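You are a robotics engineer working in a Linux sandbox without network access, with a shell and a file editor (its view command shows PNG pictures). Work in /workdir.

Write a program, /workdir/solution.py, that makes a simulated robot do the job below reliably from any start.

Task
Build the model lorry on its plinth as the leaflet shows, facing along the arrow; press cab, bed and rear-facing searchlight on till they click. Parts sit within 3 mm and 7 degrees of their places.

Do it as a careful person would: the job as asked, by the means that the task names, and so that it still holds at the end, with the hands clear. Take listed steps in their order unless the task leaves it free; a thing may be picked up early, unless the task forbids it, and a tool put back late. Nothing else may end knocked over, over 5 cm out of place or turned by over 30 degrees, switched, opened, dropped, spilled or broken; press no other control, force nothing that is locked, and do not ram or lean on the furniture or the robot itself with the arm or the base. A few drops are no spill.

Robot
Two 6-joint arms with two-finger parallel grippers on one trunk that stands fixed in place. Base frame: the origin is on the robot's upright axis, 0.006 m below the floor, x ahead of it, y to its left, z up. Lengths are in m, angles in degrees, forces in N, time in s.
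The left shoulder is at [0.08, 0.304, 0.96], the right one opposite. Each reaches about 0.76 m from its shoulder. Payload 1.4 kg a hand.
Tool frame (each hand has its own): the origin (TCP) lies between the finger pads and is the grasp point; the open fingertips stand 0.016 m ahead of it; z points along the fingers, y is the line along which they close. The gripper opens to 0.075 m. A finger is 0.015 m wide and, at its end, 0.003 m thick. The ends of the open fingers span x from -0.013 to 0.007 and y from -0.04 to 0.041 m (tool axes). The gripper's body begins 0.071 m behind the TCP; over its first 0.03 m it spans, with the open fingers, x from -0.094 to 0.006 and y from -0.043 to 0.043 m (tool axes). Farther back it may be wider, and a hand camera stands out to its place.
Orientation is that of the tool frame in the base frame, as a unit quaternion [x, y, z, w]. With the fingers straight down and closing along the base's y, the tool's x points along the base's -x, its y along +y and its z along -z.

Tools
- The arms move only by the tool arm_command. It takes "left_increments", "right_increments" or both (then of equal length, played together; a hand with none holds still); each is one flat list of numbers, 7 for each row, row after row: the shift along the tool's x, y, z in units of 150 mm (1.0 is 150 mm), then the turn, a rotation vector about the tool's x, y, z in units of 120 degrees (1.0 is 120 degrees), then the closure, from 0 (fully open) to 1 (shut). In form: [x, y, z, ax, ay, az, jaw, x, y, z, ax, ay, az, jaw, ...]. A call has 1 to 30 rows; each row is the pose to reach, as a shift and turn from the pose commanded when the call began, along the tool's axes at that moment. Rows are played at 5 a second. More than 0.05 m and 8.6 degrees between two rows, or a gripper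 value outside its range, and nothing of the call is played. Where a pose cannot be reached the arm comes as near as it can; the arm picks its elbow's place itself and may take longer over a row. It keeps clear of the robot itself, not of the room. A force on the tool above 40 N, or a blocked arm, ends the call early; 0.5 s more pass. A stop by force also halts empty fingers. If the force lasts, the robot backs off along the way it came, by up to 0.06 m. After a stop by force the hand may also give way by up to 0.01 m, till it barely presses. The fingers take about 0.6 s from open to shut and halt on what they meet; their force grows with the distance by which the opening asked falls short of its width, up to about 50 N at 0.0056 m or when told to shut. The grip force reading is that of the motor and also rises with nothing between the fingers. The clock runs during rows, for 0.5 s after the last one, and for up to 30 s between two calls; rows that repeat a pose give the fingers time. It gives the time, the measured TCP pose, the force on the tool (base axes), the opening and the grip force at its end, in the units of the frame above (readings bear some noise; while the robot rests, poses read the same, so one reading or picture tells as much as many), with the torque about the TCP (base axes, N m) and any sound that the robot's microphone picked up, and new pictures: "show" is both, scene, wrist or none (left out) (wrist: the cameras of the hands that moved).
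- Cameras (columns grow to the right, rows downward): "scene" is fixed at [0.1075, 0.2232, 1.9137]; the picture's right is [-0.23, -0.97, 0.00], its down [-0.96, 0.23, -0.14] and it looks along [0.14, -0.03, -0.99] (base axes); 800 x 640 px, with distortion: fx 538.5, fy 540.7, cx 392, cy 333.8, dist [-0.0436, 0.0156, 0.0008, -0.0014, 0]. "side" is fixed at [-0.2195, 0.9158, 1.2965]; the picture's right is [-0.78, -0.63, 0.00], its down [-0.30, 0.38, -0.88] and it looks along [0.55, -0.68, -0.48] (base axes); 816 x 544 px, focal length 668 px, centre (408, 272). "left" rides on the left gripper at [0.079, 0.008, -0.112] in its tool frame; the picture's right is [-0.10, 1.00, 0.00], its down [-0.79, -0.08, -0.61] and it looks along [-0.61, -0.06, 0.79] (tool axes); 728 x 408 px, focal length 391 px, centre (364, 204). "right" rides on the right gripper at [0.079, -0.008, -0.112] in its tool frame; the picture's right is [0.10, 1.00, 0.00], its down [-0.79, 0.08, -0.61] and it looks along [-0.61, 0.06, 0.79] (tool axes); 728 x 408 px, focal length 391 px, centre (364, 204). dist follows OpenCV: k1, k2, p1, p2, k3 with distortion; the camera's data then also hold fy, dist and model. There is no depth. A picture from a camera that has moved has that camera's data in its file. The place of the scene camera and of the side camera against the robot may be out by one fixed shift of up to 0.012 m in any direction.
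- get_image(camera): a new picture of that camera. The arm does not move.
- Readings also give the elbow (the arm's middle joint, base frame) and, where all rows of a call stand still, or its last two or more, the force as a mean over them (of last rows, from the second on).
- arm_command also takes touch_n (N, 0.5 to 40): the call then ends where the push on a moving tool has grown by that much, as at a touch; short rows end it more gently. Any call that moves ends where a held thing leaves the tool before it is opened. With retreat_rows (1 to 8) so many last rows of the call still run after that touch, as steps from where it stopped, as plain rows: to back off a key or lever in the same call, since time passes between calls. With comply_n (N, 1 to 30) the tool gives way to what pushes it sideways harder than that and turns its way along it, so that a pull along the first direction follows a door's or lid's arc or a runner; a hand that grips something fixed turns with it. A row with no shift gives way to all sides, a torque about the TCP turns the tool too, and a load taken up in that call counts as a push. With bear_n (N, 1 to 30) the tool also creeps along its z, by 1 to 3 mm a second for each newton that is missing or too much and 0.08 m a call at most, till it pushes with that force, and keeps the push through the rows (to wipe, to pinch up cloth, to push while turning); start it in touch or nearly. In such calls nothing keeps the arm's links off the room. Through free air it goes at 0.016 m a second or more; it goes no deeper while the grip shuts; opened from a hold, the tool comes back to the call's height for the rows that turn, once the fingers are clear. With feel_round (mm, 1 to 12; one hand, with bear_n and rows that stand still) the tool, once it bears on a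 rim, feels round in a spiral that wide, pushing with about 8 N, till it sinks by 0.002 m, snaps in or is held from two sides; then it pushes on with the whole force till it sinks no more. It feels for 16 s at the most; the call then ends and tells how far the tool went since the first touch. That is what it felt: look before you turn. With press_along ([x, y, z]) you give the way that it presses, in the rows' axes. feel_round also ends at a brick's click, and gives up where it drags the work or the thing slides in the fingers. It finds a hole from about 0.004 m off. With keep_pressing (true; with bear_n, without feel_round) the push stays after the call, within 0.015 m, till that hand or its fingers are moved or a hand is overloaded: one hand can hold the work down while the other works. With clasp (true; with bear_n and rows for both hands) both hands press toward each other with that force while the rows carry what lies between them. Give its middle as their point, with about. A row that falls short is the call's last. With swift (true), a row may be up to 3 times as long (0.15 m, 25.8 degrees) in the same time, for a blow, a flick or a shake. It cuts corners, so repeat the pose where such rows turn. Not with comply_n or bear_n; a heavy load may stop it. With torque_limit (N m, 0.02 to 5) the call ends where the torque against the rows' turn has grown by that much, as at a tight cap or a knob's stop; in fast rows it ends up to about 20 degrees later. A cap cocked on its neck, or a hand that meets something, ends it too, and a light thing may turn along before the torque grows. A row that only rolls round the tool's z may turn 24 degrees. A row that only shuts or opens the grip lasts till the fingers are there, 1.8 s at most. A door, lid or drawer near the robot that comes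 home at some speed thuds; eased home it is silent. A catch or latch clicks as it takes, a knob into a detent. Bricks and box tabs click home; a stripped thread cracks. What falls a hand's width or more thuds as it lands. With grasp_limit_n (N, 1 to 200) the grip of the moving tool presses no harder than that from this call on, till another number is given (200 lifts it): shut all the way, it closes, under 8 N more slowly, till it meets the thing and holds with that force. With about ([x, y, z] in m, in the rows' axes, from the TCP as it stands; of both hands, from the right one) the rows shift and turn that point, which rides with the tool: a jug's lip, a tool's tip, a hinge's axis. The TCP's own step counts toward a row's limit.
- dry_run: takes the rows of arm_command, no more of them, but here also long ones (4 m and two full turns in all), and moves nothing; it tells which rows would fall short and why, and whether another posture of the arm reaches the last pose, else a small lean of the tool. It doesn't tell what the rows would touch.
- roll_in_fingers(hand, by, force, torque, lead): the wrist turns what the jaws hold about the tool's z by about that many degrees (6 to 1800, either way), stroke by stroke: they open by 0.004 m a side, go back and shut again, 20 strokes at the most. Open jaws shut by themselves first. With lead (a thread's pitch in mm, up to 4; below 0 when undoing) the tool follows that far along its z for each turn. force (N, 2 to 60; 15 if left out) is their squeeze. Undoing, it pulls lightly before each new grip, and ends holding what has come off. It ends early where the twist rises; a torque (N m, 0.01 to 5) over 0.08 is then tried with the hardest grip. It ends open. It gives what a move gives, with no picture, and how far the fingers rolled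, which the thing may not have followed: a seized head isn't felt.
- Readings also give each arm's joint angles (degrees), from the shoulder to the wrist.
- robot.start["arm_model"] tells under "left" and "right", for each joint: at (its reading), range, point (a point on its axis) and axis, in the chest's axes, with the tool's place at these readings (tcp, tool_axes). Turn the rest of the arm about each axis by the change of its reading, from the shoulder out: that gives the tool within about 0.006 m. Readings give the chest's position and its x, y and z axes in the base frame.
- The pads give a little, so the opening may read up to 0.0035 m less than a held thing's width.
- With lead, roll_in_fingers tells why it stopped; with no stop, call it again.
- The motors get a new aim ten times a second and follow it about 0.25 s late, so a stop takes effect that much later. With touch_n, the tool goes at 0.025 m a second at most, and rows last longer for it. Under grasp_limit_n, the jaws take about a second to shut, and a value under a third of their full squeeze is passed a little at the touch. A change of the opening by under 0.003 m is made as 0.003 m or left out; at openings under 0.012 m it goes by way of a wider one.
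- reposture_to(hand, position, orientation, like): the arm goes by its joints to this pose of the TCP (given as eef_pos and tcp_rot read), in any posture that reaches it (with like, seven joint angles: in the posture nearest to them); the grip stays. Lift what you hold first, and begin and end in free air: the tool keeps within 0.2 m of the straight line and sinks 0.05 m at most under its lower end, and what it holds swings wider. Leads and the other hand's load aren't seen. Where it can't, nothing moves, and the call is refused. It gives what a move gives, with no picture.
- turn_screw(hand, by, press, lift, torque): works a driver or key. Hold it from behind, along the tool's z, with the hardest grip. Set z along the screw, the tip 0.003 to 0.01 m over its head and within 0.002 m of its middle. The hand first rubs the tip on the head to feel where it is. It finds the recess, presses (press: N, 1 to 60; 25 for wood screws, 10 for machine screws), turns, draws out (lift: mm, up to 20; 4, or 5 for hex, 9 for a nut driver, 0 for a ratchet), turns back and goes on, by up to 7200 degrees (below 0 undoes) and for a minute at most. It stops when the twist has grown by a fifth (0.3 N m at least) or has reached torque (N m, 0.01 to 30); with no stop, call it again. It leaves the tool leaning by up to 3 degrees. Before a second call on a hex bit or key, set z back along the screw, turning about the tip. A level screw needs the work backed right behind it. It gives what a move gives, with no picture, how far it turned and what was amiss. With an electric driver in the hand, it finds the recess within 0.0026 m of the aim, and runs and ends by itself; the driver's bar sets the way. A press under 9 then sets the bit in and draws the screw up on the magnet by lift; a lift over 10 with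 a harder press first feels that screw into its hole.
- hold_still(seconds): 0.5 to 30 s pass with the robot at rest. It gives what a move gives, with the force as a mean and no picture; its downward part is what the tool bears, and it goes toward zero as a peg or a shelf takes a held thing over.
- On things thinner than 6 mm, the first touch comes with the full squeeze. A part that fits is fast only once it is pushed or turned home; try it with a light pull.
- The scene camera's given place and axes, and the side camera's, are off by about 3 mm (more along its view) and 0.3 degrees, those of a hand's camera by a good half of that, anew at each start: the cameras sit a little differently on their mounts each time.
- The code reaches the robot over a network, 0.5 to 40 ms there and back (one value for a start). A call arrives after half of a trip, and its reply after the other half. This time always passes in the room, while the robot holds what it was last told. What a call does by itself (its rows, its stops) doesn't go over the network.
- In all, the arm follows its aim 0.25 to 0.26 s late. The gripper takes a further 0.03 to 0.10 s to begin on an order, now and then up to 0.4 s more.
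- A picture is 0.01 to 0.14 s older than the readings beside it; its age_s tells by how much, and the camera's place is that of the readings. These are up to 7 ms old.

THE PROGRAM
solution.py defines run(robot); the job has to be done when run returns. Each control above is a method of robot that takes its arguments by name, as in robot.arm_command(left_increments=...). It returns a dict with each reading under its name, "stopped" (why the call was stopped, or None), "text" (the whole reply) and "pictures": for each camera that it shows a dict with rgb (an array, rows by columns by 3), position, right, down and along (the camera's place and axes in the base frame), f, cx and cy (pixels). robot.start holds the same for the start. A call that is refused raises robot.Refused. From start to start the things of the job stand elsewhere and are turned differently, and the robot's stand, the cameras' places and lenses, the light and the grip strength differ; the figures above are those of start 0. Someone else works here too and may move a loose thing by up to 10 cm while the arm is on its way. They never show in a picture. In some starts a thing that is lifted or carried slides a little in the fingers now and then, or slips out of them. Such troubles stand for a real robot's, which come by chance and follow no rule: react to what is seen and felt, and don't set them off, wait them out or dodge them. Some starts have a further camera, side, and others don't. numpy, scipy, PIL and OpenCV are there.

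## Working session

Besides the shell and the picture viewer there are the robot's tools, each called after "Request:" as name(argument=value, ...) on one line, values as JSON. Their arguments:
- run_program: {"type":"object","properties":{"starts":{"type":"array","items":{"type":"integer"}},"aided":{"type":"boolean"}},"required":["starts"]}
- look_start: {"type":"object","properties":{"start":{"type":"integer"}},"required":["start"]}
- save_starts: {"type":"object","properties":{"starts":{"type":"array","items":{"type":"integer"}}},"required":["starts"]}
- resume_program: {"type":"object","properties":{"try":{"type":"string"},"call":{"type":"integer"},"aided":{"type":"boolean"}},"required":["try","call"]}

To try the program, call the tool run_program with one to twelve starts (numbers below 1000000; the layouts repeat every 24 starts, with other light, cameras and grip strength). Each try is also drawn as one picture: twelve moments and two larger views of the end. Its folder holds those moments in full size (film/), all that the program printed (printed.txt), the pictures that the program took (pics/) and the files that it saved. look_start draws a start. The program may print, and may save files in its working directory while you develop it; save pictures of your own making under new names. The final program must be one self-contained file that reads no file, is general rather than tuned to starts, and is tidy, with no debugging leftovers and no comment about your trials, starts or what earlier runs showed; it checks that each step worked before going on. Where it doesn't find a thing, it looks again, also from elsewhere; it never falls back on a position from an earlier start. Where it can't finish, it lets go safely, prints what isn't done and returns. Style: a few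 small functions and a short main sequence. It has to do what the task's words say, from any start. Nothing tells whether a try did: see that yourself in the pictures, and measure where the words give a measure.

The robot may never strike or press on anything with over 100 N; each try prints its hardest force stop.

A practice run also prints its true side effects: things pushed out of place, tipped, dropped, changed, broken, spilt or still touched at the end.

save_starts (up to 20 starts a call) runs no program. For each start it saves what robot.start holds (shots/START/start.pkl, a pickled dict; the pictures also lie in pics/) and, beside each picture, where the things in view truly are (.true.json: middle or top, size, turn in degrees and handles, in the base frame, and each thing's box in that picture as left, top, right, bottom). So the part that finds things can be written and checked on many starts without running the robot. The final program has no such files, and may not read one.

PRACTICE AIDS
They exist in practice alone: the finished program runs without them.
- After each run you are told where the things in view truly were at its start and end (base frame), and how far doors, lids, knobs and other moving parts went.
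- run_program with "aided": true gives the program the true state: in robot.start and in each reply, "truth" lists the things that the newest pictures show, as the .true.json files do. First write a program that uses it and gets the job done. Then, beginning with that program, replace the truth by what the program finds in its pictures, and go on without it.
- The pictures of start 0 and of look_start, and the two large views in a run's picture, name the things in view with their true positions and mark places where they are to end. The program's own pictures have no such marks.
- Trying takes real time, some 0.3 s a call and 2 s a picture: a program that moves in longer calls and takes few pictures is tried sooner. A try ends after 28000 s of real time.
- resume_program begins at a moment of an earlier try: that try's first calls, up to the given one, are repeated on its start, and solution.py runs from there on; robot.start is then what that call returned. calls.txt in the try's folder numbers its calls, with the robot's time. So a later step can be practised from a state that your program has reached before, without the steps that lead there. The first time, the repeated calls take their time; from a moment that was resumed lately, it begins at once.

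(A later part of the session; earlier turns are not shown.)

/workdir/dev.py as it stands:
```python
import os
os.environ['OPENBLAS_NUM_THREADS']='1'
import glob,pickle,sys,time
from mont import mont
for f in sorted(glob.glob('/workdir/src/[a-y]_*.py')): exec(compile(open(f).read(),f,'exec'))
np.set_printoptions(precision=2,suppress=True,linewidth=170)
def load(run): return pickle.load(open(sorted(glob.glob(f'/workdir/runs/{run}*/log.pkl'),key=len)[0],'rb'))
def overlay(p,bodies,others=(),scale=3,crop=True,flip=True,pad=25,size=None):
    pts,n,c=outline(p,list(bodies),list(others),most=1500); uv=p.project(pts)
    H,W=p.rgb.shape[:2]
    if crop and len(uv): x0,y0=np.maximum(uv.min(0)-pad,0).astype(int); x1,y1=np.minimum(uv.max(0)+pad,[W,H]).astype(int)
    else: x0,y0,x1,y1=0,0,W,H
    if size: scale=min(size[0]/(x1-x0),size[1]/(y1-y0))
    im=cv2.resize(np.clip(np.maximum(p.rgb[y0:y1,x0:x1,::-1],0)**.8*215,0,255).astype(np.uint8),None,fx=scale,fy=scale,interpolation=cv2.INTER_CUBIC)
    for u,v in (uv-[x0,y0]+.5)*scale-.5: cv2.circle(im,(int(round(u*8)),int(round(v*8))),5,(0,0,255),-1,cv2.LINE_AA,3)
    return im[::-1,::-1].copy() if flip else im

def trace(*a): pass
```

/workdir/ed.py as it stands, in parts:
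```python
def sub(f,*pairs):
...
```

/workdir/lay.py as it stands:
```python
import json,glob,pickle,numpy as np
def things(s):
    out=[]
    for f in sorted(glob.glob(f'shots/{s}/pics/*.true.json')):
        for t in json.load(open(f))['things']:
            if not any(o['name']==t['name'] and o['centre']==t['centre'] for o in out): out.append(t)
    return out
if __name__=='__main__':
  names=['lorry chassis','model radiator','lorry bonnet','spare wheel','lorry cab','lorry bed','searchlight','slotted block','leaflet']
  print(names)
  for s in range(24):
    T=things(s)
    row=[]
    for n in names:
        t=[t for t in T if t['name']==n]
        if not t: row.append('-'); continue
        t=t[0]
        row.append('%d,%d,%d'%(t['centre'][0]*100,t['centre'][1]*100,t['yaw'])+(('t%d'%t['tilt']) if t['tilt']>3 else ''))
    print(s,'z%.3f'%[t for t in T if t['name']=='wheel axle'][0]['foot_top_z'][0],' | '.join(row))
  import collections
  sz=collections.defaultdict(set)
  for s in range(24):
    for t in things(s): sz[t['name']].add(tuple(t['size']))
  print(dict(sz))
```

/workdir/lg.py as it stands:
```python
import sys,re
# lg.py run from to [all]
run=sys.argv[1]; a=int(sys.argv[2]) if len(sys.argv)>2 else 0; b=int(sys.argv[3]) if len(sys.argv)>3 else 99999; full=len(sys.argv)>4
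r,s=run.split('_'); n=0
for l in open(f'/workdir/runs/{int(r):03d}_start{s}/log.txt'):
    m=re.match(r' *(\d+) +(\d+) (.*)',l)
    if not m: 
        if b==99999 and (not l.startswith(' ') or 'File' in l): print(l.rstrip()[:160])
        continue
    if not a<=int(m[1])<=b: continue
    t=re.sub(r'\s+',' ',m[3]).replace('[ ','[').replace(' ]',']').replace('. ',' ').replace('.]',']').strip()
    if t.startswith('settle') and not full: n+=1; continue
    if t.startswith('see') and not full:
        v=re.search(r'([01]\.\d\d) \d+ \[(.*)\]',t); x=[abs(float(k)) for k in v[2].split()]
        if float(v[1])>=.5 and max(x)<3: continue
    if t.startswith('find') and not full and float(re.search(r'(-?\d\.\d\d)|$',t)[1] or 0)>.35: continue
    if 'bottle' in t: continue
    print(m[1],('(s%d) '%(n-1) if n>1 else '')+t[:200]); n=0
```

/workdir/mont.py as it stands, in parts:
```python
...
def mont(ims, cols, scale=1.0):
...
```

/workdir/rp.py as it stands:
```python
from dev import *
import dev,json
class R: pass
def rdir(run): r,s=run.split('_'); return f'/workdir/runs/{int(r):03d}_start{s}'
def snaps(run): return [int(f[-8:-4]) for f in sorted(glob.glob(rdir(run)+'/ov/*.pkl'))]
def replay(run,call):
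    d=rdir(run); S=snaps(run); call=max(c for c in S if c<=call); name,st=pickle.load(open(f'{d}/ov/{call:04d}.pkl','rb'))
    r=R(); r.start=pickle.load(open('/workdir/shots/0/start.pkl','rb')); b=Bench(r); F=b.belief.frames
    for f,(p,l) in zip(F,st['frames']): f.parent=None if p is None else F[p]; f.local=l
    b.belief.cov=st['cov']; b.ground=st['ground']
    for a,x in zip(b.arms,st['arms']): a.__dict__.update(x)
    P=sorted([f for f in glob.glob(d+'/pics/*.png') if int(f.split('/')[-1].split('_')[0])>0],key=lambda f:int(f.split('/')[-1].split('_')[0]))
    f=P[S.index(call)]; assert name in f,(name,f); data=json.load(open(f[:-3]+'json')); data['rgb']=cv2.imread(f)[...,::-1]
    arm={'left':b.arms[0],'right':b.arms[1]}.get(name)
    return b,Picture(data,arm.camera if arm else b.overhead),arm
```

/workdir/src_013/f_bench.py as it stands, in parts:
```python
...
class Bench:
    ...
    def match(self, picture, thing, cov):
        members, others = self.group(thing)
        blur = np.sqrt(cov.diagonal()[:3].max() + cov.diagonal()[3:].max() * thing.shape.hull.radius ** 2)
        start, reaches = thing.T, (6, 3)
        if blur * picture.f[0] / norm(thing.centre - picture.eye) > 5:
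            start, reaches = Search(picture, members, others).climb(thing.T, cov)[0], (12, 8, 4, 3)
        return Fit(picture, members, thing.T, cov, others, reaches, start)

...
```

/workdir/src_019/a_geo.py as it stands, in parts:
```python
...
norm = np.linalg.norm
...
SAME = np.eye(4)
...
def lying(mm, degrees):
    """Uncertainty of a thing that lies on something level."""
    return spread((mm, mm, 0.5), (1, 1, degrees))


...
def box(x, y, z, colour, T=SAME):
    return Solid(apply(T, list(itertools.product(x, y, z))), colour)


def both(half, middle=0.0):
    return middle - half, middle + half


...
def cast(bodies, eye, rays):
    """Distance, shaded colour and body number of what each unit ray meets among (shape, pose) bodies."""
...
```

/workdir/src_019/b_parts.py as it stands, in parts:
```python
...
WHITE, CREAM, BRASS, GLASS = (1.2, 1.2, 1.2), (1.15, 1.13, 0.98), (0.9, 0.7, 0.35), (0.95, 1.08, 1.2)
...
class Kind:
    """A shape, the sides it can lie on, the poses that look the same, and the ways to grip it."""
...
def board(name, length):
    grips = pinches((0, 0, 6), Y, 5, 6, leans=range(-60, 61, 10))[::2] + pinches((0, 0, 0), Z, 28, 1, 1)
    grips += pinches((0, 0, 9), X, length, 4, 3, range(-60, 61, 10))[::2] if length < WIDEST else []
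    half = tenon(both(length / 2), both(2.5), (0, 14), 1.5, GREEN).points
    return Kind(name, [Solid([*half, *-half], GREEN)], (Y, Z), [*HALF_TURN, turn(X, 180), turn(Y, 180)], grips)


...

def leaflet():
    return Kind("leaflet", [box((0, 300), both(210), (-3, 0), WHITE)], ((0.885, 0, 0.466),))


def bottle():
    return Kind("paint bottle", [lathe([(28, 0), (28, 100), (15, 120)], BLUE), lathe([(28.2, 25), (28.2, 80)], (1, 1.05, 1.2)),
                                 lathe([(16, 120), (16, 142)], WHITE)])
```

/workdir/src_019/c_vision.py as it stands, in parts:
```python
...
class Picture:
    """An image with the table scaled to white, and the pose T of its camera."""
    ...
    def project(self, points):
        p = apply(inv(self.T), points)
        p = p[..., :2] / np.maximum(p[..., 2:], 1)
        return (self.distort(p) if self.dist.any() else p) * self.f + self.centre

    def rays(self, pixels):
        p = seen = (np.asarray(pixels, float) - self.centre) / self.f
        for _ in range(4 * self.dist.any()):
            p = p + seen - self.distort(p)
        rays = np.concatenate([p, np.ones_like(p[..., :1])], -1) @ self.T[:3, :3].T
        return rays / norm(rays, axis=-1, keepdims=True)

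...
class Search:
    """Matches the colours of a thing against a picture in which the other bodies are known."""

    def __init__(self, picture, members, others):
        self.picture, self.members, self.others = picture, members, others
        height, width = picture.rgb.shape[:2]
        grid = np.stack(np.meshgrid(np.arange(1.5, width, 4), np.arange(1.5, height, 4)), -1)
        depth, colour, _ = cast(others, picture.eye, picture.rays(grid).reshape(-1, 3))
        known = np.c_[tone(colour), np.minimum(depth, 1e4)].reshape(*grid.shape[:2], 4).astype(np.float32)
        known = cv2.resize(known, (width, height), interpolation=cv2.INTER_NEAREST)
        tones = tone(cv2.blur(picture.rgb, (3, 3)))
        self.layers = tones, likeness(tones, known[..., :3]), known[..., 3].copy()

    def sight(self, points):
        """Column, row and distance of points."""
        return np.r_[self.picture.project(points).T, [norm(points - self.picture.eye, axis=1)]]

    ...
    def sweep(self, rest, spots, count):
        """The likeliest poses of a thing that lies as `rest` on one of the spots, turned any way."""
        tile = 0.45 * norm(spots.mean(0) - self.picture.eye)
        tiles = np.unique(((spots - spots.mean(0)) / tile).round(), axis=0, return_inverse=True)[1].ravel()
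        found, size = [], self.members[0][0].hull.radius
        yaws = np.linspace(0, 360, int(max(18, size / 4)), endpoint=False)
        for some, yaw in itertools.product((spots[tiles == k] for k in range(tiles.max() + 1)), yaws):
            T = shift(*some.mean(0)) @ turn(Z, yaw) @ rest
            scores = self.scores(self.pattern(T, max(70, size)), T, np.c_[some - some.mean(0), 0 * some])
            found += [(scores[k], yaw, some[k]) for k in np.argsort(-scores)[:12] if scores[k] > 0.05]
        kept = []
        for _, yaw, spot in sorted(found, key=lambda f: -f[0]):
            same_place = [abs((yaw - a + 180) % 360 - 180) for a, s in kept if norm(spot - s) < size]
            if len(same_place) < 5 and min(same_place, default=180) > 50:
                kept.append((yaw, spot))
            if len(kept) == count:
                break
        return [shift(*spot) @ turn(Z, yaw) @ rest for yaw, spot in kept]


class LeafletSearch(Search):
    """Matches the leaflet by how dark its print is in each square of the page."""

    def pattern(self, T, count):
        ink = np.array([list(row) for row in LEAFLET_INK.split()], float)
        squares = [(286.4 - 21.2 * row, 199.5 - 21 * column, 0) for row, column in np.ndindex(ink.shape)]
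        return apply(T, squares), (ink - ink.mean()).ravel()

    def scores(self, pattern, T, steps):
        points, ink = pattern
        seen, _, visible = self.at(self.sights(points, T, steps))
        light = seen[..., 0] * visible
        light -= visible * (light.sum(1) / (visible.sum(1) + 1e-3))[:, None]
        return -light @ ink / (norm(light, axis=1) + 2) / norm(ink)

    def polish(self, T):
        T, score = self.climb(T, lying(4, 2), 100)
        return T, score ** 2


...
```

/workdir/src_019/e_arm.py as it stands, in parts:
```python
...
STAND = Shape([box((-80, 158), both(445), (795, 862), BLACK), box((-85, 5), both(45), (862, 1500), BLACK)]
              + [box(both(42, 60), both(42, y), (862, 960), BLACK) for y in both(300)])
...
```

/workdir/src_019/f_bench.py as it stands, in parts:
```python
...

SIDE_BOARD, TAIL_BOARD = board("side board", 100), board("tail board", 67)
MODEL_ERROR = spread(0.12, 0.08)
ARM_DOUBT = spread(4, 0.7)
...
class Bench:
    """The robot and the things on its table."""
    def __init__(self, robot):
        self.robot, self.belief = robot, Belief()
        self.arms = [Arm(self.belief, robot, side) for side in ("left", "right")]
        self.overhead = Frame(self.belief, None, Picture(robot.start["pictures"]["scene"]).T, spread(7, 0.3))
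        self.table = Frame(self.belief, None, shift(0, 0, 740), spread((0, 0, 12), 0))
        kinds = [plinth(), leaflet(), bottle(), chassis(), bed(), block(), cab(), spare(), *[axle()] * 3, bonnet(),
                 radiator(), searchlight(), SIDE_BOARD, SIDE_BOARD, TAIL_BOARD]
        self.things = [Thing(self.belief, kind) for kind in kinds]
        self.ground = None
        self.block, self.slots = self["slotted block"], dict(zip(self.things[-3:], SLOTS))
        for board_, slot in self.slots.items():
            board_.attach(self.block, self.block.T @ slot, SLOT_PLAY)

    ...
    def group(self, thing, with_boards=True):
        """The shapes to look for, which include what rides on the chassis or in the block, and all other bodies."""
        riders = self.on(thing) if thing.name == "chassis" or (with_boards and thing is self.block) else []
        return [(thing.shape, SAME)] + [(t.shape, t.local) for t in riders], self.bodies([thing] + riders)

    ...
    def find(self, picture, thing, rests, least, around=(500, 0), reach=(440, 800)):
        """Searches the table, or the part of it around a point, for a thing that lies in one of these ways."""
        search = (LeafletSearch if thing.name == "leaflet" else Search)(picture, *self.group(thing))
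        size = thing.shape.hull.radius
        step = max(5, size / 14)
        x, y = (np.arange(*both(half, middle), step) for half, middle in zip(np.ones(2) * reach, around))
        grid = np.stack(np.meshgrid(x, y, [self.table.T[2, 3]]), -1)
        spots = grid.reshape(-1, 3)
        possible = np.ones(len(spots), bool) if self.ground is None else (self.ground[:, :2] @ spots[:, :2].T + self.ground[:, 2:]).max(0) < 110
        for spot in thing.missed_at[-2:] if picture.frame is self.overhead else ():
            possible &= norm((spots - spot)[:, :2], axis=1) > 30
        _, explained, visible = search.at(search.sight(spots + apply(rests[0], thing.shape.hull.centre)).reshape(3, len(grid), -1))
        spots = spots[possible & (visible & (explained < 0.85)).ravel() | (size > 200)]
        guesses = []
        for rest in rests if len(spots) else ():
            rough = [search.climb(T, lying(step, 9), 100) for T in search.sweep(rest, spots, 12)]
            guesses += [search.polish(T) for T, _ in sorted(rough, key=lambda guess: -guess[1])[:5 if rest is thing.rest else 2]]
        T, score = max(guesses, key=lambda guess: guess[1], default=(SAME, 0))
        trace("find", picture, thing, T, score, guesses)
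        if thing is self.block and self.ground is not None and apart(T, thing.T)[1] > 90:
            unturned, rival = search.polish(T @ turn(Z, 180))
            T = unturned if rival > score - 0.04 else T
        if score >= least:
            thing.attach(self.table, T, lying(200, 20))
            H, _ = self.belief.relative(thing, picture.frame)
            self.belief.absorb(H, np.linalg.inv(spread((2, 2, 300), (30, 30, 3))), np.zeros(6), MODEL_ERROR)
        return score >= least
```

View /workdir/v/a.png

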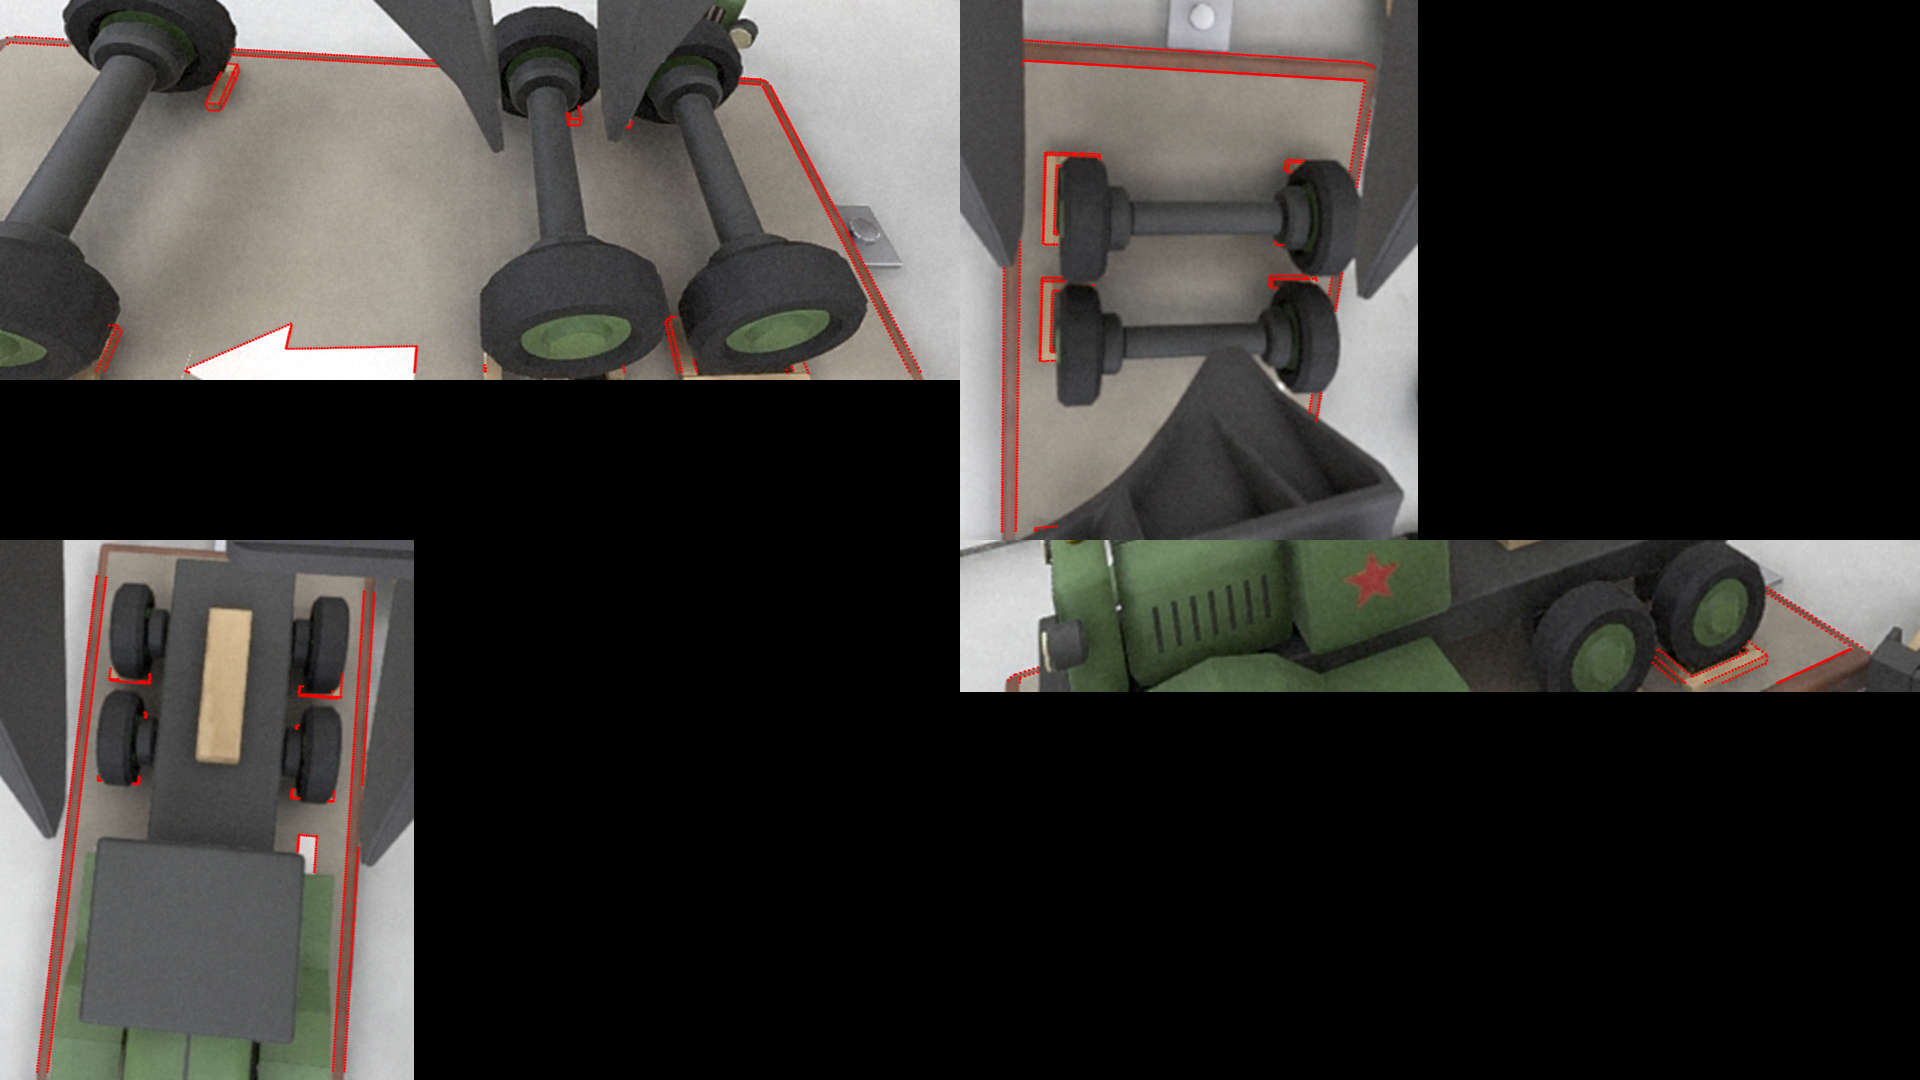

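```bash
cd /workdir && python3 lg.py 19_28 105 200 | grep -v "hover\|sunk\|doubted"; echo; python3 lg.py 19_31 40 70; echo;  python3 lg.py 19_40 559 625 | grep -v "hover\|sunk\|doubted"; echo; python3 lg.py 19_42 849 905; echo; python3 lg.py 19_43 686 735
```

```text
107 PLAN axle 4.2 [('r', 12, 10)]
117 (s4) gripped 11.0 12 [0.3 0.3 0.3 -0.2 -0 -0.1]
120 !! stopped in row 16 (right hand): the held thing left the tool; the commanded pose is now the measured one
120 TROUBLE the right arm was stopped: stopped in row 16 (right hand): the held thing left the tool; the commanded pose is now the measured one
128 TROUBLE no way to bring the axle to its place
133 find r axle 0.35 0.33 0.19 [540.9 -134.6 761.2] [-0 -0 1]
133 see r axle 0.73 345 [-4.3 -1.7 6.9 1.1 -1.5 -1.4]
133 TROUBLE no way to bring the axle to its place
138 see r axle 0.78 384 [0.9 -8.9 11.2 0.1 -0.1 -2.2]
138 PLAN axle 7.4 [('r', 12, 22)]
141 see r axle 0.91 352 [0.5 -1.4 3.2 -0.3 0.1 -0.1]
150 (s6) gripped 11.0 12 [0.4 0.9 0.7 0.7 0.2 -0.2]
168 LOWERED axle 0 [0.2 0.4 0.2 0.1 0.4 0]
175 PLACED axle [[True, True], [True, True]] lorry False [-1.5 0.5 0.5 -0 -0 -0.1]
182 TROUBLE no way to bring the axle to its place
191 PLAN axle 14.9 [('l', 12, 41)]

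50 PLAN axle 4.1 [('r', 12, 9)]
56 see r axle 0.17 411 [6 1.4 -2.2 -0.2 -0.3 -0.2]
56 TROUBLE the axle is not where it was
62 find l axle 0.06 [267 27.3 763.6] [-0 -0 1]
62 PLAN axle 4.8 [('l', 12, 9)]

569 see r side board 0.84 187 [1.3 -1 -0.1 3.5 8.8 0]
569 see r side board 0.85 178 [-2 0.4 -0.7 -4.4 -10.7 0.3]
569 SHIFT slotted block inf None
576 see r side board 0.77 189 [1.4 -0.8 -0.9 2.8 8.5 0.1]
576 see r side board 0.84 182 [-1.6 0.4 -0.3 -3.9 -10.3 0.2]
576 see r tail board 0.69 198 [2.2 -0.8 -0 3.8 9.6 0]
576 TROUBLE no way to bring the side board to its place
584 see r side board 0.76 267 [-1.4 0.2 -0.1 -3.5 -9 0]
584 TROUBLE no way to bring the side board to its place
592 PLAN side board 17.5 [('r', 5, 60)]
598 (s2) see r slotted block 0.48 378 [0.6 0.3 -0 -0 -0.1 0]
603 (s2) gripped 3.9 5 [-0.8 -0.1 1.2 0.2 -1.3 0]
609 see r bed 0.02 537 [-0.1 0.2 0.5 -0 0 -0]
610 see l side board 0.09 229 [0.3 0.3 0.4 0 -0 0]

858 find l searchlight 0.21 0.20 0.18 [716.4 31.6 766.9] [0.7 0.7 0.1]
858 find l searchlight 0.23 0.22 0.22 [712.2 -23.4 767.1] [0.7 -0.7 0.1]
858 see l searchlight 0.21 154 [0.1 -0 0 0.1 0 0.3]
861 find l searchlight 0.19 0.18 0.15 [711.7 27.3 766.2] [0.7 -0.7 0.1]
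861 find l searchlight 0.22 0.20 0.19 [712.8 23.5 766.5] [0.7 0.7 0.1]
861 see l searchlight 0.25 218 [0.8 1.3 -0.4 0.6 -0.1 -0.9]
861 TROUBLE the searchlight is not where it was
867 find s searchlight 0.24 0.24 0.23 [723.6 147.7 766.7] [0.8 0.6 0.1]
870 find l searchlight 0.20 0.20 0.19 [724.7 96.5 767.8] [-0 1 0.2]
870 see l searchlight 0.22 147 [-0.5 0 -0.1 -0.1 -0.3 2.8]
873 find l searchlight 0.22 0.19 0.18 [731.8 129.2 761] [1 -0 0.3]
873 see l searchlight 0.44 110 [0.1 -0.3 0.2 0 -0 -1]
873 TROUBLE no way to bring the searchlight to its place
882 find l searchlight 0.23 0.23 0.21 [717.2 85.7 766.8] [0.7 -0.7 0.1]
882 see l searchlight 0.35 90 [0.3 0 0.2 -0 0 0.6]
884 find l searchlight 0.23 0.22 0.19 [723.6 91.7 767.9] [-0 1 0.2]
884 see l searchlight 0.37 108 [-0.3 1 0.1 0 -0.2 -1.1]
884 TROUBLE the searchlight is not where it was
890 find s searchlight 0.22 0.21 0.19 [308.8 -53.3 767.8] [0 1 0.1]
894 PLAN searchlight 9.7 [('r', 42, 45)]
905 (s5) gripped 41.0 42 [0.3 0.1 1.2 0.2 0.3 -0.2]

696 find r searchlight 0.27 0.16 0.07 [403.2 -244.3 757.5] [-1 0 0.1]
696 find r searchlight 0.27 0.20 0.17 [403.2 -244.3 757.5] [-1 0 0.1]
696 PLAN searchlight 12.0 [('r', 42, 45)]
710 (s10) TROUBLE the fingers do not get round the searchlight
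722 PLAN searchlight 16.1 [('r', 42, 45)]
733 (s5) gripped 41.0 42 [-0.2 -0.1 1.4 -0.2 -0 -0.2]
```

```bash
cd /workdir && python3 - <<'E'
import glob,re,collections
D=collections.defaultdict(list)
for f in sorted(glob.glob('runs/01[4-9]_start*/log.txt')):
    for l in open(f):
        m=re.match(r' *(\d+) +\d+ +find s ([a-z ]+) (-?\d\.\d\d)',l)
        if m and int(m[1])<8: D[m[2]].append(float(m[3]))
for k,v in D.items(): v=sorted(v); print(k,len(v),v[:8],v[len(v)//2])
E
grep -h -B3 "left the tool" runs/01*/log.txt | grep "gripped\|!!" | cut -c1-100; cat t12.py
```

```text
plinth 40 [0.47, 0.47, 0.52, 0.52, 0.53, 0.53, 0.56, 0.56] 0.63
leaflet 40 [0.13, 0.15, 0.42, 0.54, 0.55, 0.56, 0.56, 0.56] 0.61
paint bottle 40 [0.07, 0.07, 0.07, 0.07, 0.08, 0.08, 0.08, 0.08] 0.25
chassis 40 [0.45, 0.62, 0.62, 0.63, 0.63, 0.63, 0.63, 0.63] 0.65
bed 40 [0.39, 0.39, 0.45, 0.46, 0.47, 0.47, 0.48, 0.48] 0.51
slotted block 40 [0.25, 0.28, 0.29, 0.29, 0.31, 0.31, 0.31, 0.32] 0.43
cab 40 [0.51, 0.52, 0.54, 0.54, 0.54, 0.54, 0.55, 0.55] 0.59
spare wheel 40 [0.53, 0.53, 0.53, 0.55, 0.57, 0.57, 0.57, 0.58] 0.61
axle 120 [0.58, 0.59, 0.59, 0.59, 0.59, 0.59, 0.59, 0.6] 0.65
bonnet 40 [0.42, 0.43, 0.44, 0.44, 0.46, 0.55, 0.55, 0.55] 0.59
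radiator 40 [0.38, 0.38, 0.38, 0.38, 0.39, 0.39, 0.39, 0.41] 0.45
searchlight 40 [0.19, 0.19, 0.2, 0.21, 0.22, 0.22, 0.23, 0.23] 0.29
 468  785 gripped 57.5 59 [-1.1  0.   1.3 -0.1 -0.5  0. ]
 471  791   !! stopped in row 8 (right hand): the held thing left the tool; the commanded pose is no
 106  281   !! dry right hand would fall short: row 27, 28, 29, 30 (row 27: joint 4, 6 at its end (1
 109  290   !! stopped in row 9 (left hand): the held thing left the tool; the commanded pose is now
 267  488 gripped 46.1 47 [-0.5 -0.1  0.6 -0.  -0.1  0.2]
 270  496   !! stopped in row 15 (right hand): the held thing left the tool; the commanded pose is n
 117  305 gripped 11.0 12 [ 0.3  0.3  0.3 -0.2 -0.  -0.1]
 120  310   !! stopped in row 16 (right hand): the held thing left the tool; the commanded pose is n
from t4 import *
s=int(sys.argv[1]); b=world(s); seats=leaflet_steps(b); rnd=np.random.default_rng(0)
for x in seats:
    t=x.part; c=t.centre; o=[]
    if x in (seats[0],seats[1],seats[9]) or (len(sys.argv)>2 and t.name[:3] not in sys.argv[2]): t.attach(x.carrier,x.T,lying(1,1)); continue
    if 'board' in t.name: c=np.array([380,-250,0])
    for rest in t.kind.rests:
        r=[]
        for k in range(2):
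            t.attach(b.table,shift(*c[:2],b.table.T[2,3])@turn(Z,rnd.uniform(0,360))@rest,lying(1,1))
            try: plan(b,t,x.T); r.append('%d'%G[-1][1])
            except Trouble: r.append('F%.0f'%pick_costs(b,t)[0].min())
        o.append('(%s)%s'%(','.join('%g'%v for v in rest[2,:3].round(1)+0),'/'.join(r)))
    print(t.name,*o,flush=True); t.attach(x.carrier,x.T,lying(1,1))
```

```bash
cd /workdir && cat > t19.py <<'E'
from rp import *
import re
ims=[]
T={25:(459,-293),26:(341,-244),28:(295,-419),31:(292,-162),35:(396,-131),36:(514,-337),37:(354,-495),38:(314,-85),40:(602,-427),41:(340,-369),42:(296,-53),43:(374,-241)}
for s,xy in T.items():
    r='19_%d'%s; b,p,a=replay(r,snaps(r)[0]); u,v=p.project(np.array([[*xy,765.]]))[0].astype(int)
    im=cv2.resize(np.clip(p.rgb[v-28:v+28,u-28:u+28,::-1]*200,0,255).astype(np.uint8),None,fx=5,fy=5,interpolation=cv2.INTER_CUBIC)
    cv2.putText(im,'%d %s'%(s,re.search(r'find s searchlight (.{14})',open(rdir(r)+'/log.txt').read())[1]),(2,16),0,.6,(255,0,0),2); ims.append(im)
cv2.imwrite('v/a.png',mont(ims,6))
E
python3 t19.py
```

```text
(no output)
```

View /workdir/v/a.png

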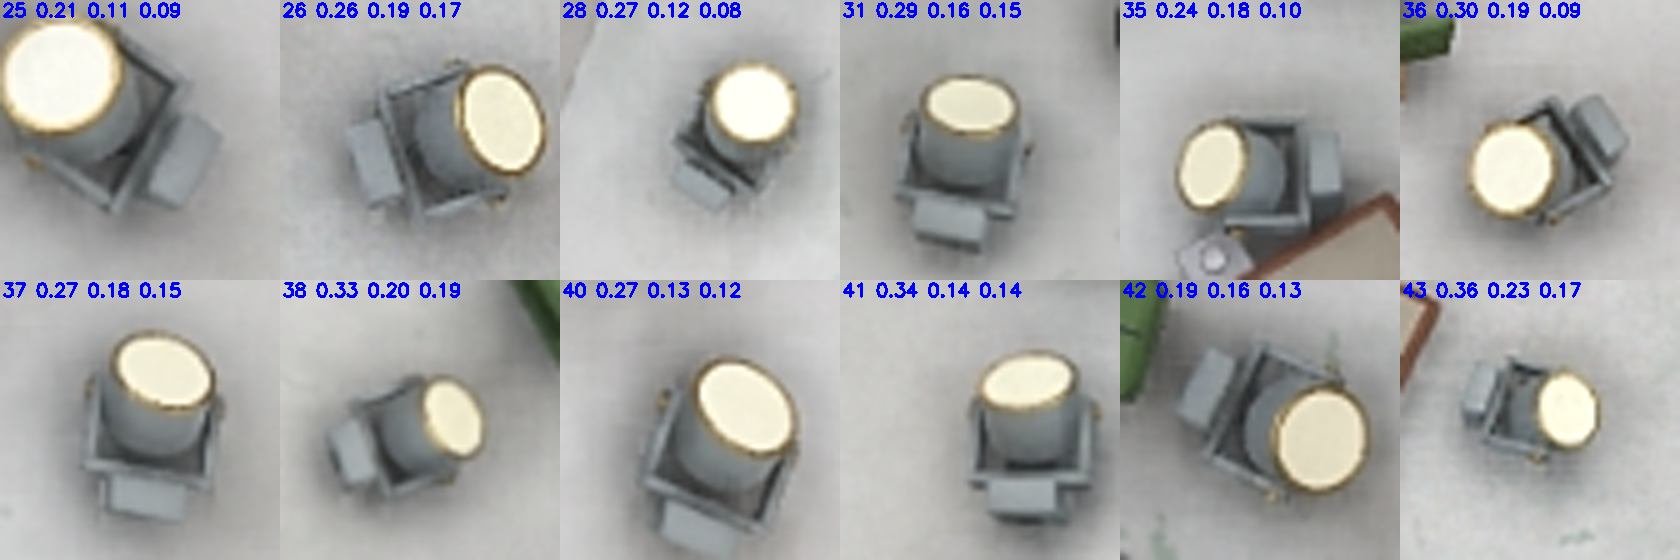

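```bash
cd /workdir && grep -m1 "find s leaflet" runs/01[4-9]*/log.txt | grep "leaflet 0.[0-4]"; grep -m1 "find s paint" runs/019*/log.txt | cut -c10-90; cat > t19.py <<'E'
from rp import *
ims=[]
for r in sys.argv[1:]:
    b,p,a=replay(r,snaps(r)[0]); b2,_,_=replay(r,snaps(r)[1]); ims.append(overlay(p,[(t.shape,t.T) for t in b2.things if t.parent],crop=False,flip=False,size=(640,520)))
cv2.imwrite('v/a.png',mont(ims,3))
E
```

```text
runs/015_start18/log.txt:   4   23   find s leaflet 0.42 0.13 0.13 [705.7 -49.6 741.8] [ 0.9 -0.   0.5]
runs/019_start31/log.txt:   5   33   find s leaflet 0.15 0.11 0.10 [504.7  52.4 741.3] [ 0.9 -0.   0.5]
runs/019_start41/log.txt:   5   18   find s leaflet 0.13 0.11 0.09 [522.7  81.7 741.7] [0.9 0.  0.5]
start25/log.txt:   4   23   find s paint bottle 0.07 0.06 0.06 [355.6  48.  739.9
start26/log.txt:   4   49   find s paint bottle 0.27 0.27 0.27 [ 915.3 -452.4  74
start28/log.txt:   4   47   find s paint bottle 0.08 0.07 0.07 [555.9 254.8 740.1
start31/log.txt:   5   39   find s paint bottle 0.25 0.25 0.25 [ 742.9 -650.6  74
start35/log.txt:   5   24   find s paint bottle 0.27 0.27 0.27 [ 792.2 -458.7  74
start36/log.txt:   4   19   find s paint bottle 0.30 0.30 0.29 [ 807.5 -562.1  74
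start37/log.txt:   4   47   find s paint bottle 0.26 0.26 0.26 [ 794.8 -522.2  74
start38/log.txt:   4   52   find s paint bottle 0.25 0.24 0.24 [ 889.6 -250.4  73
start40/log.txt:   4   44   find s paint bottle 0.08 0.08 0.07 [394.9 173.9 739.6
start41/log.txt:   5   20   find s paint bottle 0.11 0.11 0.10 [ 708.6 -515.9  74
start42/log.txt:   4   50   find s paint bottle 0.23 0.23 0.23 [ 748.5 -608.9  73
start43/log.txt:   4   53   find s paint bottle 0.33 0.32 0.32 [ 777.8 -741.9  74
```

```bash
cd /workdir && python3 t19.py 19_31 19_41 19_25 19_28 19_40 19_43
```

```text
(no output)
```

View /workdir/v/a.png

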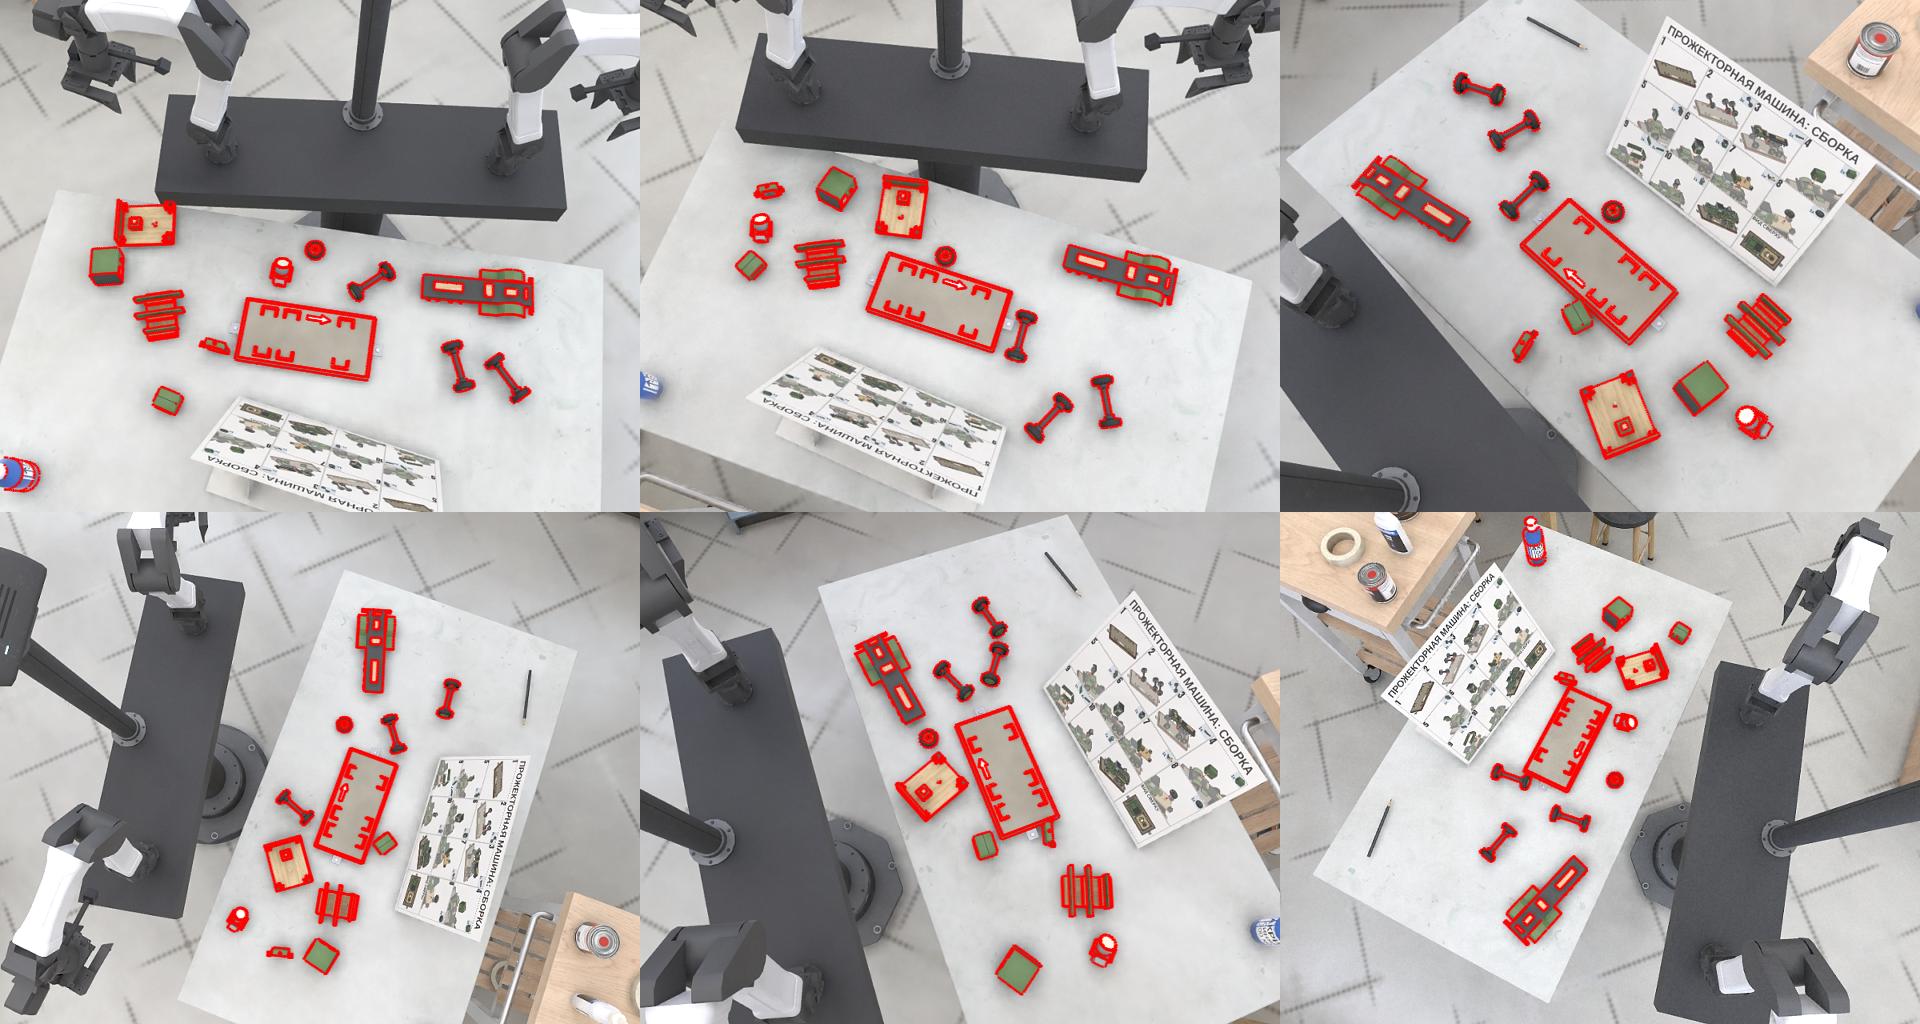

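Request:
save_starts(starts=[100,101,102,103,104,105,106,107,108,109,110,111,112,113,114,115,116,117,118,119])

```text
shots/100: start.pkl, pics/000_scene.true.json, pics/000_right.true.json, pics/000_left.true.json, pics/000_side.true.json
shots/101: start.pkl, pics/000_scene.true.json, pics/000_right.true.json, pics/000_left.true.json, pics/000_side.true.json
shots/102: start.pkl, pics/000_scene.true.json, pics/000_right.true.json, pics/000_left.true.json, pics/000_side.true.json
shots/103: start.pkl, pics/000_scene.true.json, pics/000_right.true.json, pics/000_left.true.json, pics/000_side.true.json
shots/104: start.pkl, pics/000_scene.true.json, pics/000_right.true.json, pics/000_left.true.json, pics/000_side.true.json
shots/105: start.pkl, pics/000_scene.true.json, pics/000_right.true.json, pics/000_left.true.json, pics/000_side.true.json
shots/106: start.pkl, pics/000_scene.true.json, pics/000_right.true.json, pics/000_left.true.json, pics/000_side.true.json
shots/107: start.pkl, pics/000_scene.true.json, pics/000_right.true.json, pics/000_left.true.json, pics/000_side.true.json
shots/108: start.pkl, pics/000_scene.true.json, pics/000_right.true.json, pics/000_left.true.json, pics/000_side.true.json
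shots/109: start.pkl, pics/000_scene.true.json, pics/000_right.true.json, pics/000_left.true.json, pics/000_side.true.json
shots/110: start.pkl, pics/000_scene.true.json, pics/000_right.true.json, pics/000_left.true.json, pics/000_side.true.json
shots/111: start.pkl, pics/000_scene.true.json, pics/000_right.true.json, pics/000_left.true.json, pics/000_side.true.json
shots/112: start.pkl, pics/000_scene.true.json, pics/000_right.true.json, pics/000_left.true.json, pics/000_side.true.json
shots/113: start.pkl, pics/000_scene.true.json, pics/000_right.true.json, pics/000_left.true.json, pics/000_side.true.json
shots/114: start.pkl, pics/000_scene.true.json, pics/000_right.true.json, pics/000_left.true.json, pics/000_side.true.json
shots/115: start.pkl, pics/000_scene.true.json, pics/000_right.true.json, pics/000_left.true.json, pics/000_side.true.json
shots/116: start.pkl, pics/000_scene.true.json, pics/000_right.true.json, pics/000_left.true.json, pics/000_side.true.json
shots/117: start.pkl, pics/000_scene.true.json, pics/000_right.true.json, pics/000_left.true.json, pics/000_side.true.json
shots/118: start.pkl, pics/000_scene.true.json, pics/000_right.true.json, pics/000_left.true.json, pics/000_side.true.json
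shots/119: start.pkl, pics/000_scene.true.json, pics/000_right.true.json, pics/000_left.true.json, pics/000_side.true.json
```

Request:
save_starts(starts=[120,121,122,123,124,125,126,127,128,129,130,131,132,133,134,135,136,137,138,139])

```text
shots/120: start.pkl, pics/000_scene.true.json, pics/000_right.true.json, pics/000_left.true.json, pics/000_side.true.json
shots/121: start.pkl, pics/000_scene.true.json, pics/000_right.true.json, pics/000_left.true.json, pics/000_side.true.json
shots/122: start.pkl, pics/000_scene.true.json, pics/000_right.true.json, pics/000_left.true.json, pics/000_side.true.json
shots/123: start.pkl, pics/000_scene.true.json, pics/000_right.true.json, pics/000_left.true.json, pics/000_side.true.json
shots/124: start.pkl, pics/000_scene.true.json, pics/000_right.true.json, pics/000_left.true.json, pics/000_side.true.json
shots/125: start.pkl, pics/000_scene.true.json, pics/000_right.true.json, pics/000_left.true.json, pics/000_side.true.json
shots/126: start.pkl, pics/000_scene.true.json, pics/000_right.true.json, pics/000_left.true.json, pics/000_side.true.json
shots/127: start.pkl, pics/000_scene.true.json, pics/000_right.true.json, pics/000_left.true.json, pics/000_side.true.json
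shots/128: start.pkl, pics/000_scene.true.json, pics/000_right.true.json, pics/000_left.true.json, pics/000_side.true.json
shots/129: start.pkl, pics/000_scene.true.json, pics/000_right.true.json, pics/000_left.true.json, pics/000_side.true.json
shots/130: start.pkl, pics/000_scene.true.json, pics/000_right.true.json, pics/000_left.true.json, pics/000_side.true.json
shots/131: start.pkl, pics/000_scene.true.json, pics/000_right.true.json, pics/000_left.true.json, pics/000_side.true.json
shots/132: start.pkl, pics/000_scene.true.json, pics/000_right.true.json, pics/000_left.true.json, pics/000_side.true.json
shots/133: start.pkl, pics/000_scene.true.json, pics/000_right.true.json, pics/000_left.true.json, pics/000_side.true.json
shots/134: start.pkl, pics/000_scene.true.json, pics/000_right.true.json, pics/000_left.true.json, pics/000_side.true.json
shots/135: start.pkl, pics/000_scene.true.json, pics/000_right.true.json, pics/000_left.true.json, pics/000_side.true.json
shots/136: start.pkl, pics/000_scene.true.json, pics/000_right.true.json, pics/000_left.true.json, pics/000_side.true.json
shots/137: start.pkl, pics/000_scene.true.json, pics/000_right.true.json, pics/000_left.true.json, pics/000_side.true.json
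shots/138: start.pkl, pics/000_scene.true.json, pics/000_right.true.json, pics/000_left.true.json, pics/000_side.true.json
shots/139: start.pkl, pics/000_scene.true.json, pics/000_right.true.json, pics/000_left.true.json, pics/000_side.true.json
```

```bash
cd /workdir && cat > t20.py <<'E'
from rp import *
from lay import things
o=[]
for s in [*range(24),*range(100,140)]:
    st=pickle.load(open(f'shots/{s}/start.pkl','rb')); p=Picture(st['pictures']['scene'])
    T=[t for t in things(s) if t['name']!='leaflet']; P=np.array([t['centre'] for t in T])*1000
    uv=p.project(P); H,W=p.rgb.shape[:2]; m=np.minimum(uv,(W,H)-uv).min(1)
    d=norm(P-p.eye,axis=1); hid=cast([(STAND,SAME)],p.eye,(P-p.eye)/d[:,None])[0]<d
    o.append((s,*p.eye,p.f[0],m.min(),hid.sum(),len(T)))
o=np.array(o); print(o.min(0).round(),o.max(0).round()); print(o[np.argsort(-o[:,1])[:6]].round().astype(int)); print(o[np.argsort(o[:,5])[:4]].round().astype(int)); print(o[o[:,6]>0].round().astype(int))
for s in (4,100,124): print([t['centre'] for t in things(s) if t['name'] in('lorry cab','searchlight')])
E
python3 t20.py; python3 - <<'E'
import json,glob
for s in (31,41): print(json.load(open(sorted(glob.glob(f'/workdir/runs/019_start{s}/pics/*scene.json'))[0]))['position'])
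E
```

```text
[   0. -145. -363. 1756.  525.   15.    0.   13.] [ 139.  748.  479. 2263.  842.  159.    0.   15.]
[[ 125  748 -111 1804  635  106    0   14]
 [  11  688 -187 2101  842  105    0   14]
 [ 113  625 -151 2171  791   83    0   14]
 [ 107  613 -141 1756  687   79    0   14]
 [   1  593  148 1830  700   94    0   14]
 [ 131  586 -158 2134  842  103    0   14]]
[[  15   93   68 1874  556   15    0   15]
 [ 121  567  200 1821  702   65    0   14]
 [   9  507  149 1861  612   68    0   14]
 [  22  211 -251 1838  587   73    0   14]]
[]
[[0.52, -0.471, 0.76], [0.295, -0.419, 0.754]]
[[0.52, -0.471, 0.769], [0.295, -0.419, 0.763]]
[[0.52, -0.471, 0.758], [0.295, -0.419, 0.752]]
[0.8013, -0.0769, 2.1235]
[0.8217, 0.1197, 2.1181]
```

```bash
cd /workdir && cat > /tmp/e.py <<'E'
from ed import sub
sub('b_',('def leaflet():','def bottle'),'')
s=open('/workdir/src/b_parts.py').read().rstrip()+'''


LEAFLET = Kind("leaflet", [box((0, 300), both(210), (-3, 0), WHITE)], ((0.885, 0, 0.466),))
SIDE_BOARD, TAIL_BOARD = board("side board", 100), board("tail board", 67)


'''
open('/workdir/src/b_parts.py','w').write(s)
sub('f_','SIDE_BOARD, TAIL_BOARD = board("side board", 100), board("tail board", 67)\n','','leaflet(), ','LEAFLET, ',
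('        search = (LeafletSearch','        grid = np.stack'),'''        search = (LeafletSearch if thing.kind is LEAFLET else Search)(picture, *self.group(thing))
        x, y = (np.arange(*both(half, middle), search.step) for half, middle in zip(np.ones(2) * reach, around))
''','| (size > 200)]','| (thing.kind is LEAFLET)]','lying(step, 9)','lying(search.step, 9)')
sub('c_','''        depth, colour, _ = cast(others, picture.eye, picture.rays(grid).reshape(-1, 3))
''','''        depth, colour, which = cast(others, picture.eye, picture.rays(grid).reshape(-1, 3))
        depth[np.isin(which, [k for k, (shape, _) in enumerate(others) if shape is LEAFLET.shape])] = 0
''','''    """Matches the colours of a thing against a picture in which the other bodies are known."""
''','''    """Matches the colours of a thing against a picture in which the other bodies are known, leaving out the leaflet's print."""
''','''        height, width = picture.rgb.shape[:2]
        grid''','''        self.size = members[0][0].hull.radius
        self.step, self.yaws = self.spacing()
        height, width = picture.rgb.shape[:2]
        grid''','''    def sight(self, points):''','''    def spacing(self):
        """The distance between the places to try, and the turns to try at each."""
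        return max(5, self.size / 14), np.linspace(0, 360, int(max(18, self.size / 4)), endpoint=False)

    def sight(self, points):''',('        found, size = [], self','        for some, yaw'),'        found = []\n','+ 1)), yaws):','+ 1)), self.yaws):','max(70, size)','max(70, self.size)','- s) < size]','- s) < self.size]',
'''each square of the page."""

''','''each square of the page."""

    def spacing(self):
        return 10, range(-45, 46, 3)

''')
E
PYTHONPATH=. python3 /tmp/e.py; cat > t21.py <<'E'
from rp import *
G=[]; dev.trace=lambda k,*a:G.append(a) if k=='find' else 0
def one(b,p,n):
    t0=time.process_time(); o=[]
    for t in b.things[:-3]:
        if t.name in ('plinth','leaflet','searchlight') or 1: b.find(p,t,t.kind.rests[:1],.2)
        if t.name in ('leaflet','searchlight'):
            g=sorted(G[-1][4],key=lambda g:-g[1]); far=[s for T,s in g if norm(T[:3,3]-g[0][0][:3,3])>70]
            o.append('%.2f/%.2f'%(g[0][1],max(far,default=0)))
    print(n,*o,'%ds;'%(time.process_time()-t0),end=' ',flush=True)
for x in sys.argv[1:]:
    if '_' in x: b,p,a=replay(x,snaps(x)[0])
    else: r=R(); r.start=pickle.load(open(f'shots/{x}/start.pkl','rb')); b=Bench(r); p=Picture(r.start['pictures']['scene'],b.overhead)
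    one(b,p,x)
E
(python3 t21.py 19_31 19_41 19_42 19_25 19_35 19_26 15_18 19_28 > /tmp/a.txt 2>&1 & python3 t21.py 125 11 113 107 131 121 15 100 > /tmp/b.txt 2>&1; wait; cat /tmp/a.txt; echo; cat /tmp/b.txt)
```

```text
19_31 0.63/0.10 0.29/0.14 13s; 19_41 0.63/0.12 0.34/0.14 15s; 19_42 0.58/0.11 0.19/0.12 15s; 19_25 0.58/0.13 0.21/0.05 12s; 19_35 0.63/0.15 0.24/0.08 16s; 19_26 0.61/0.14 0.26/0.09 17s; 15_18 0.43/0.12 0.22/0.00 12s; 19_28 0.65/0.13 0.27/0.08 15s; 
125 0.62/0.12 0.28/0.12 13s; 11 0.65/0.12 0.24/0.16 11s; 113 0.64/0.12 0.28/0.12 10s; 107 0.59/0.10 0.22/0.08 10s; 131 0.66/0.10 0.21/0.08 12s; 121 0.64/0.10 0.23/0.08 11s; 15 0.59/0.13 0.25/0.11 15s; 100 0.59/0.20 0.23/0.13 15s; 
```

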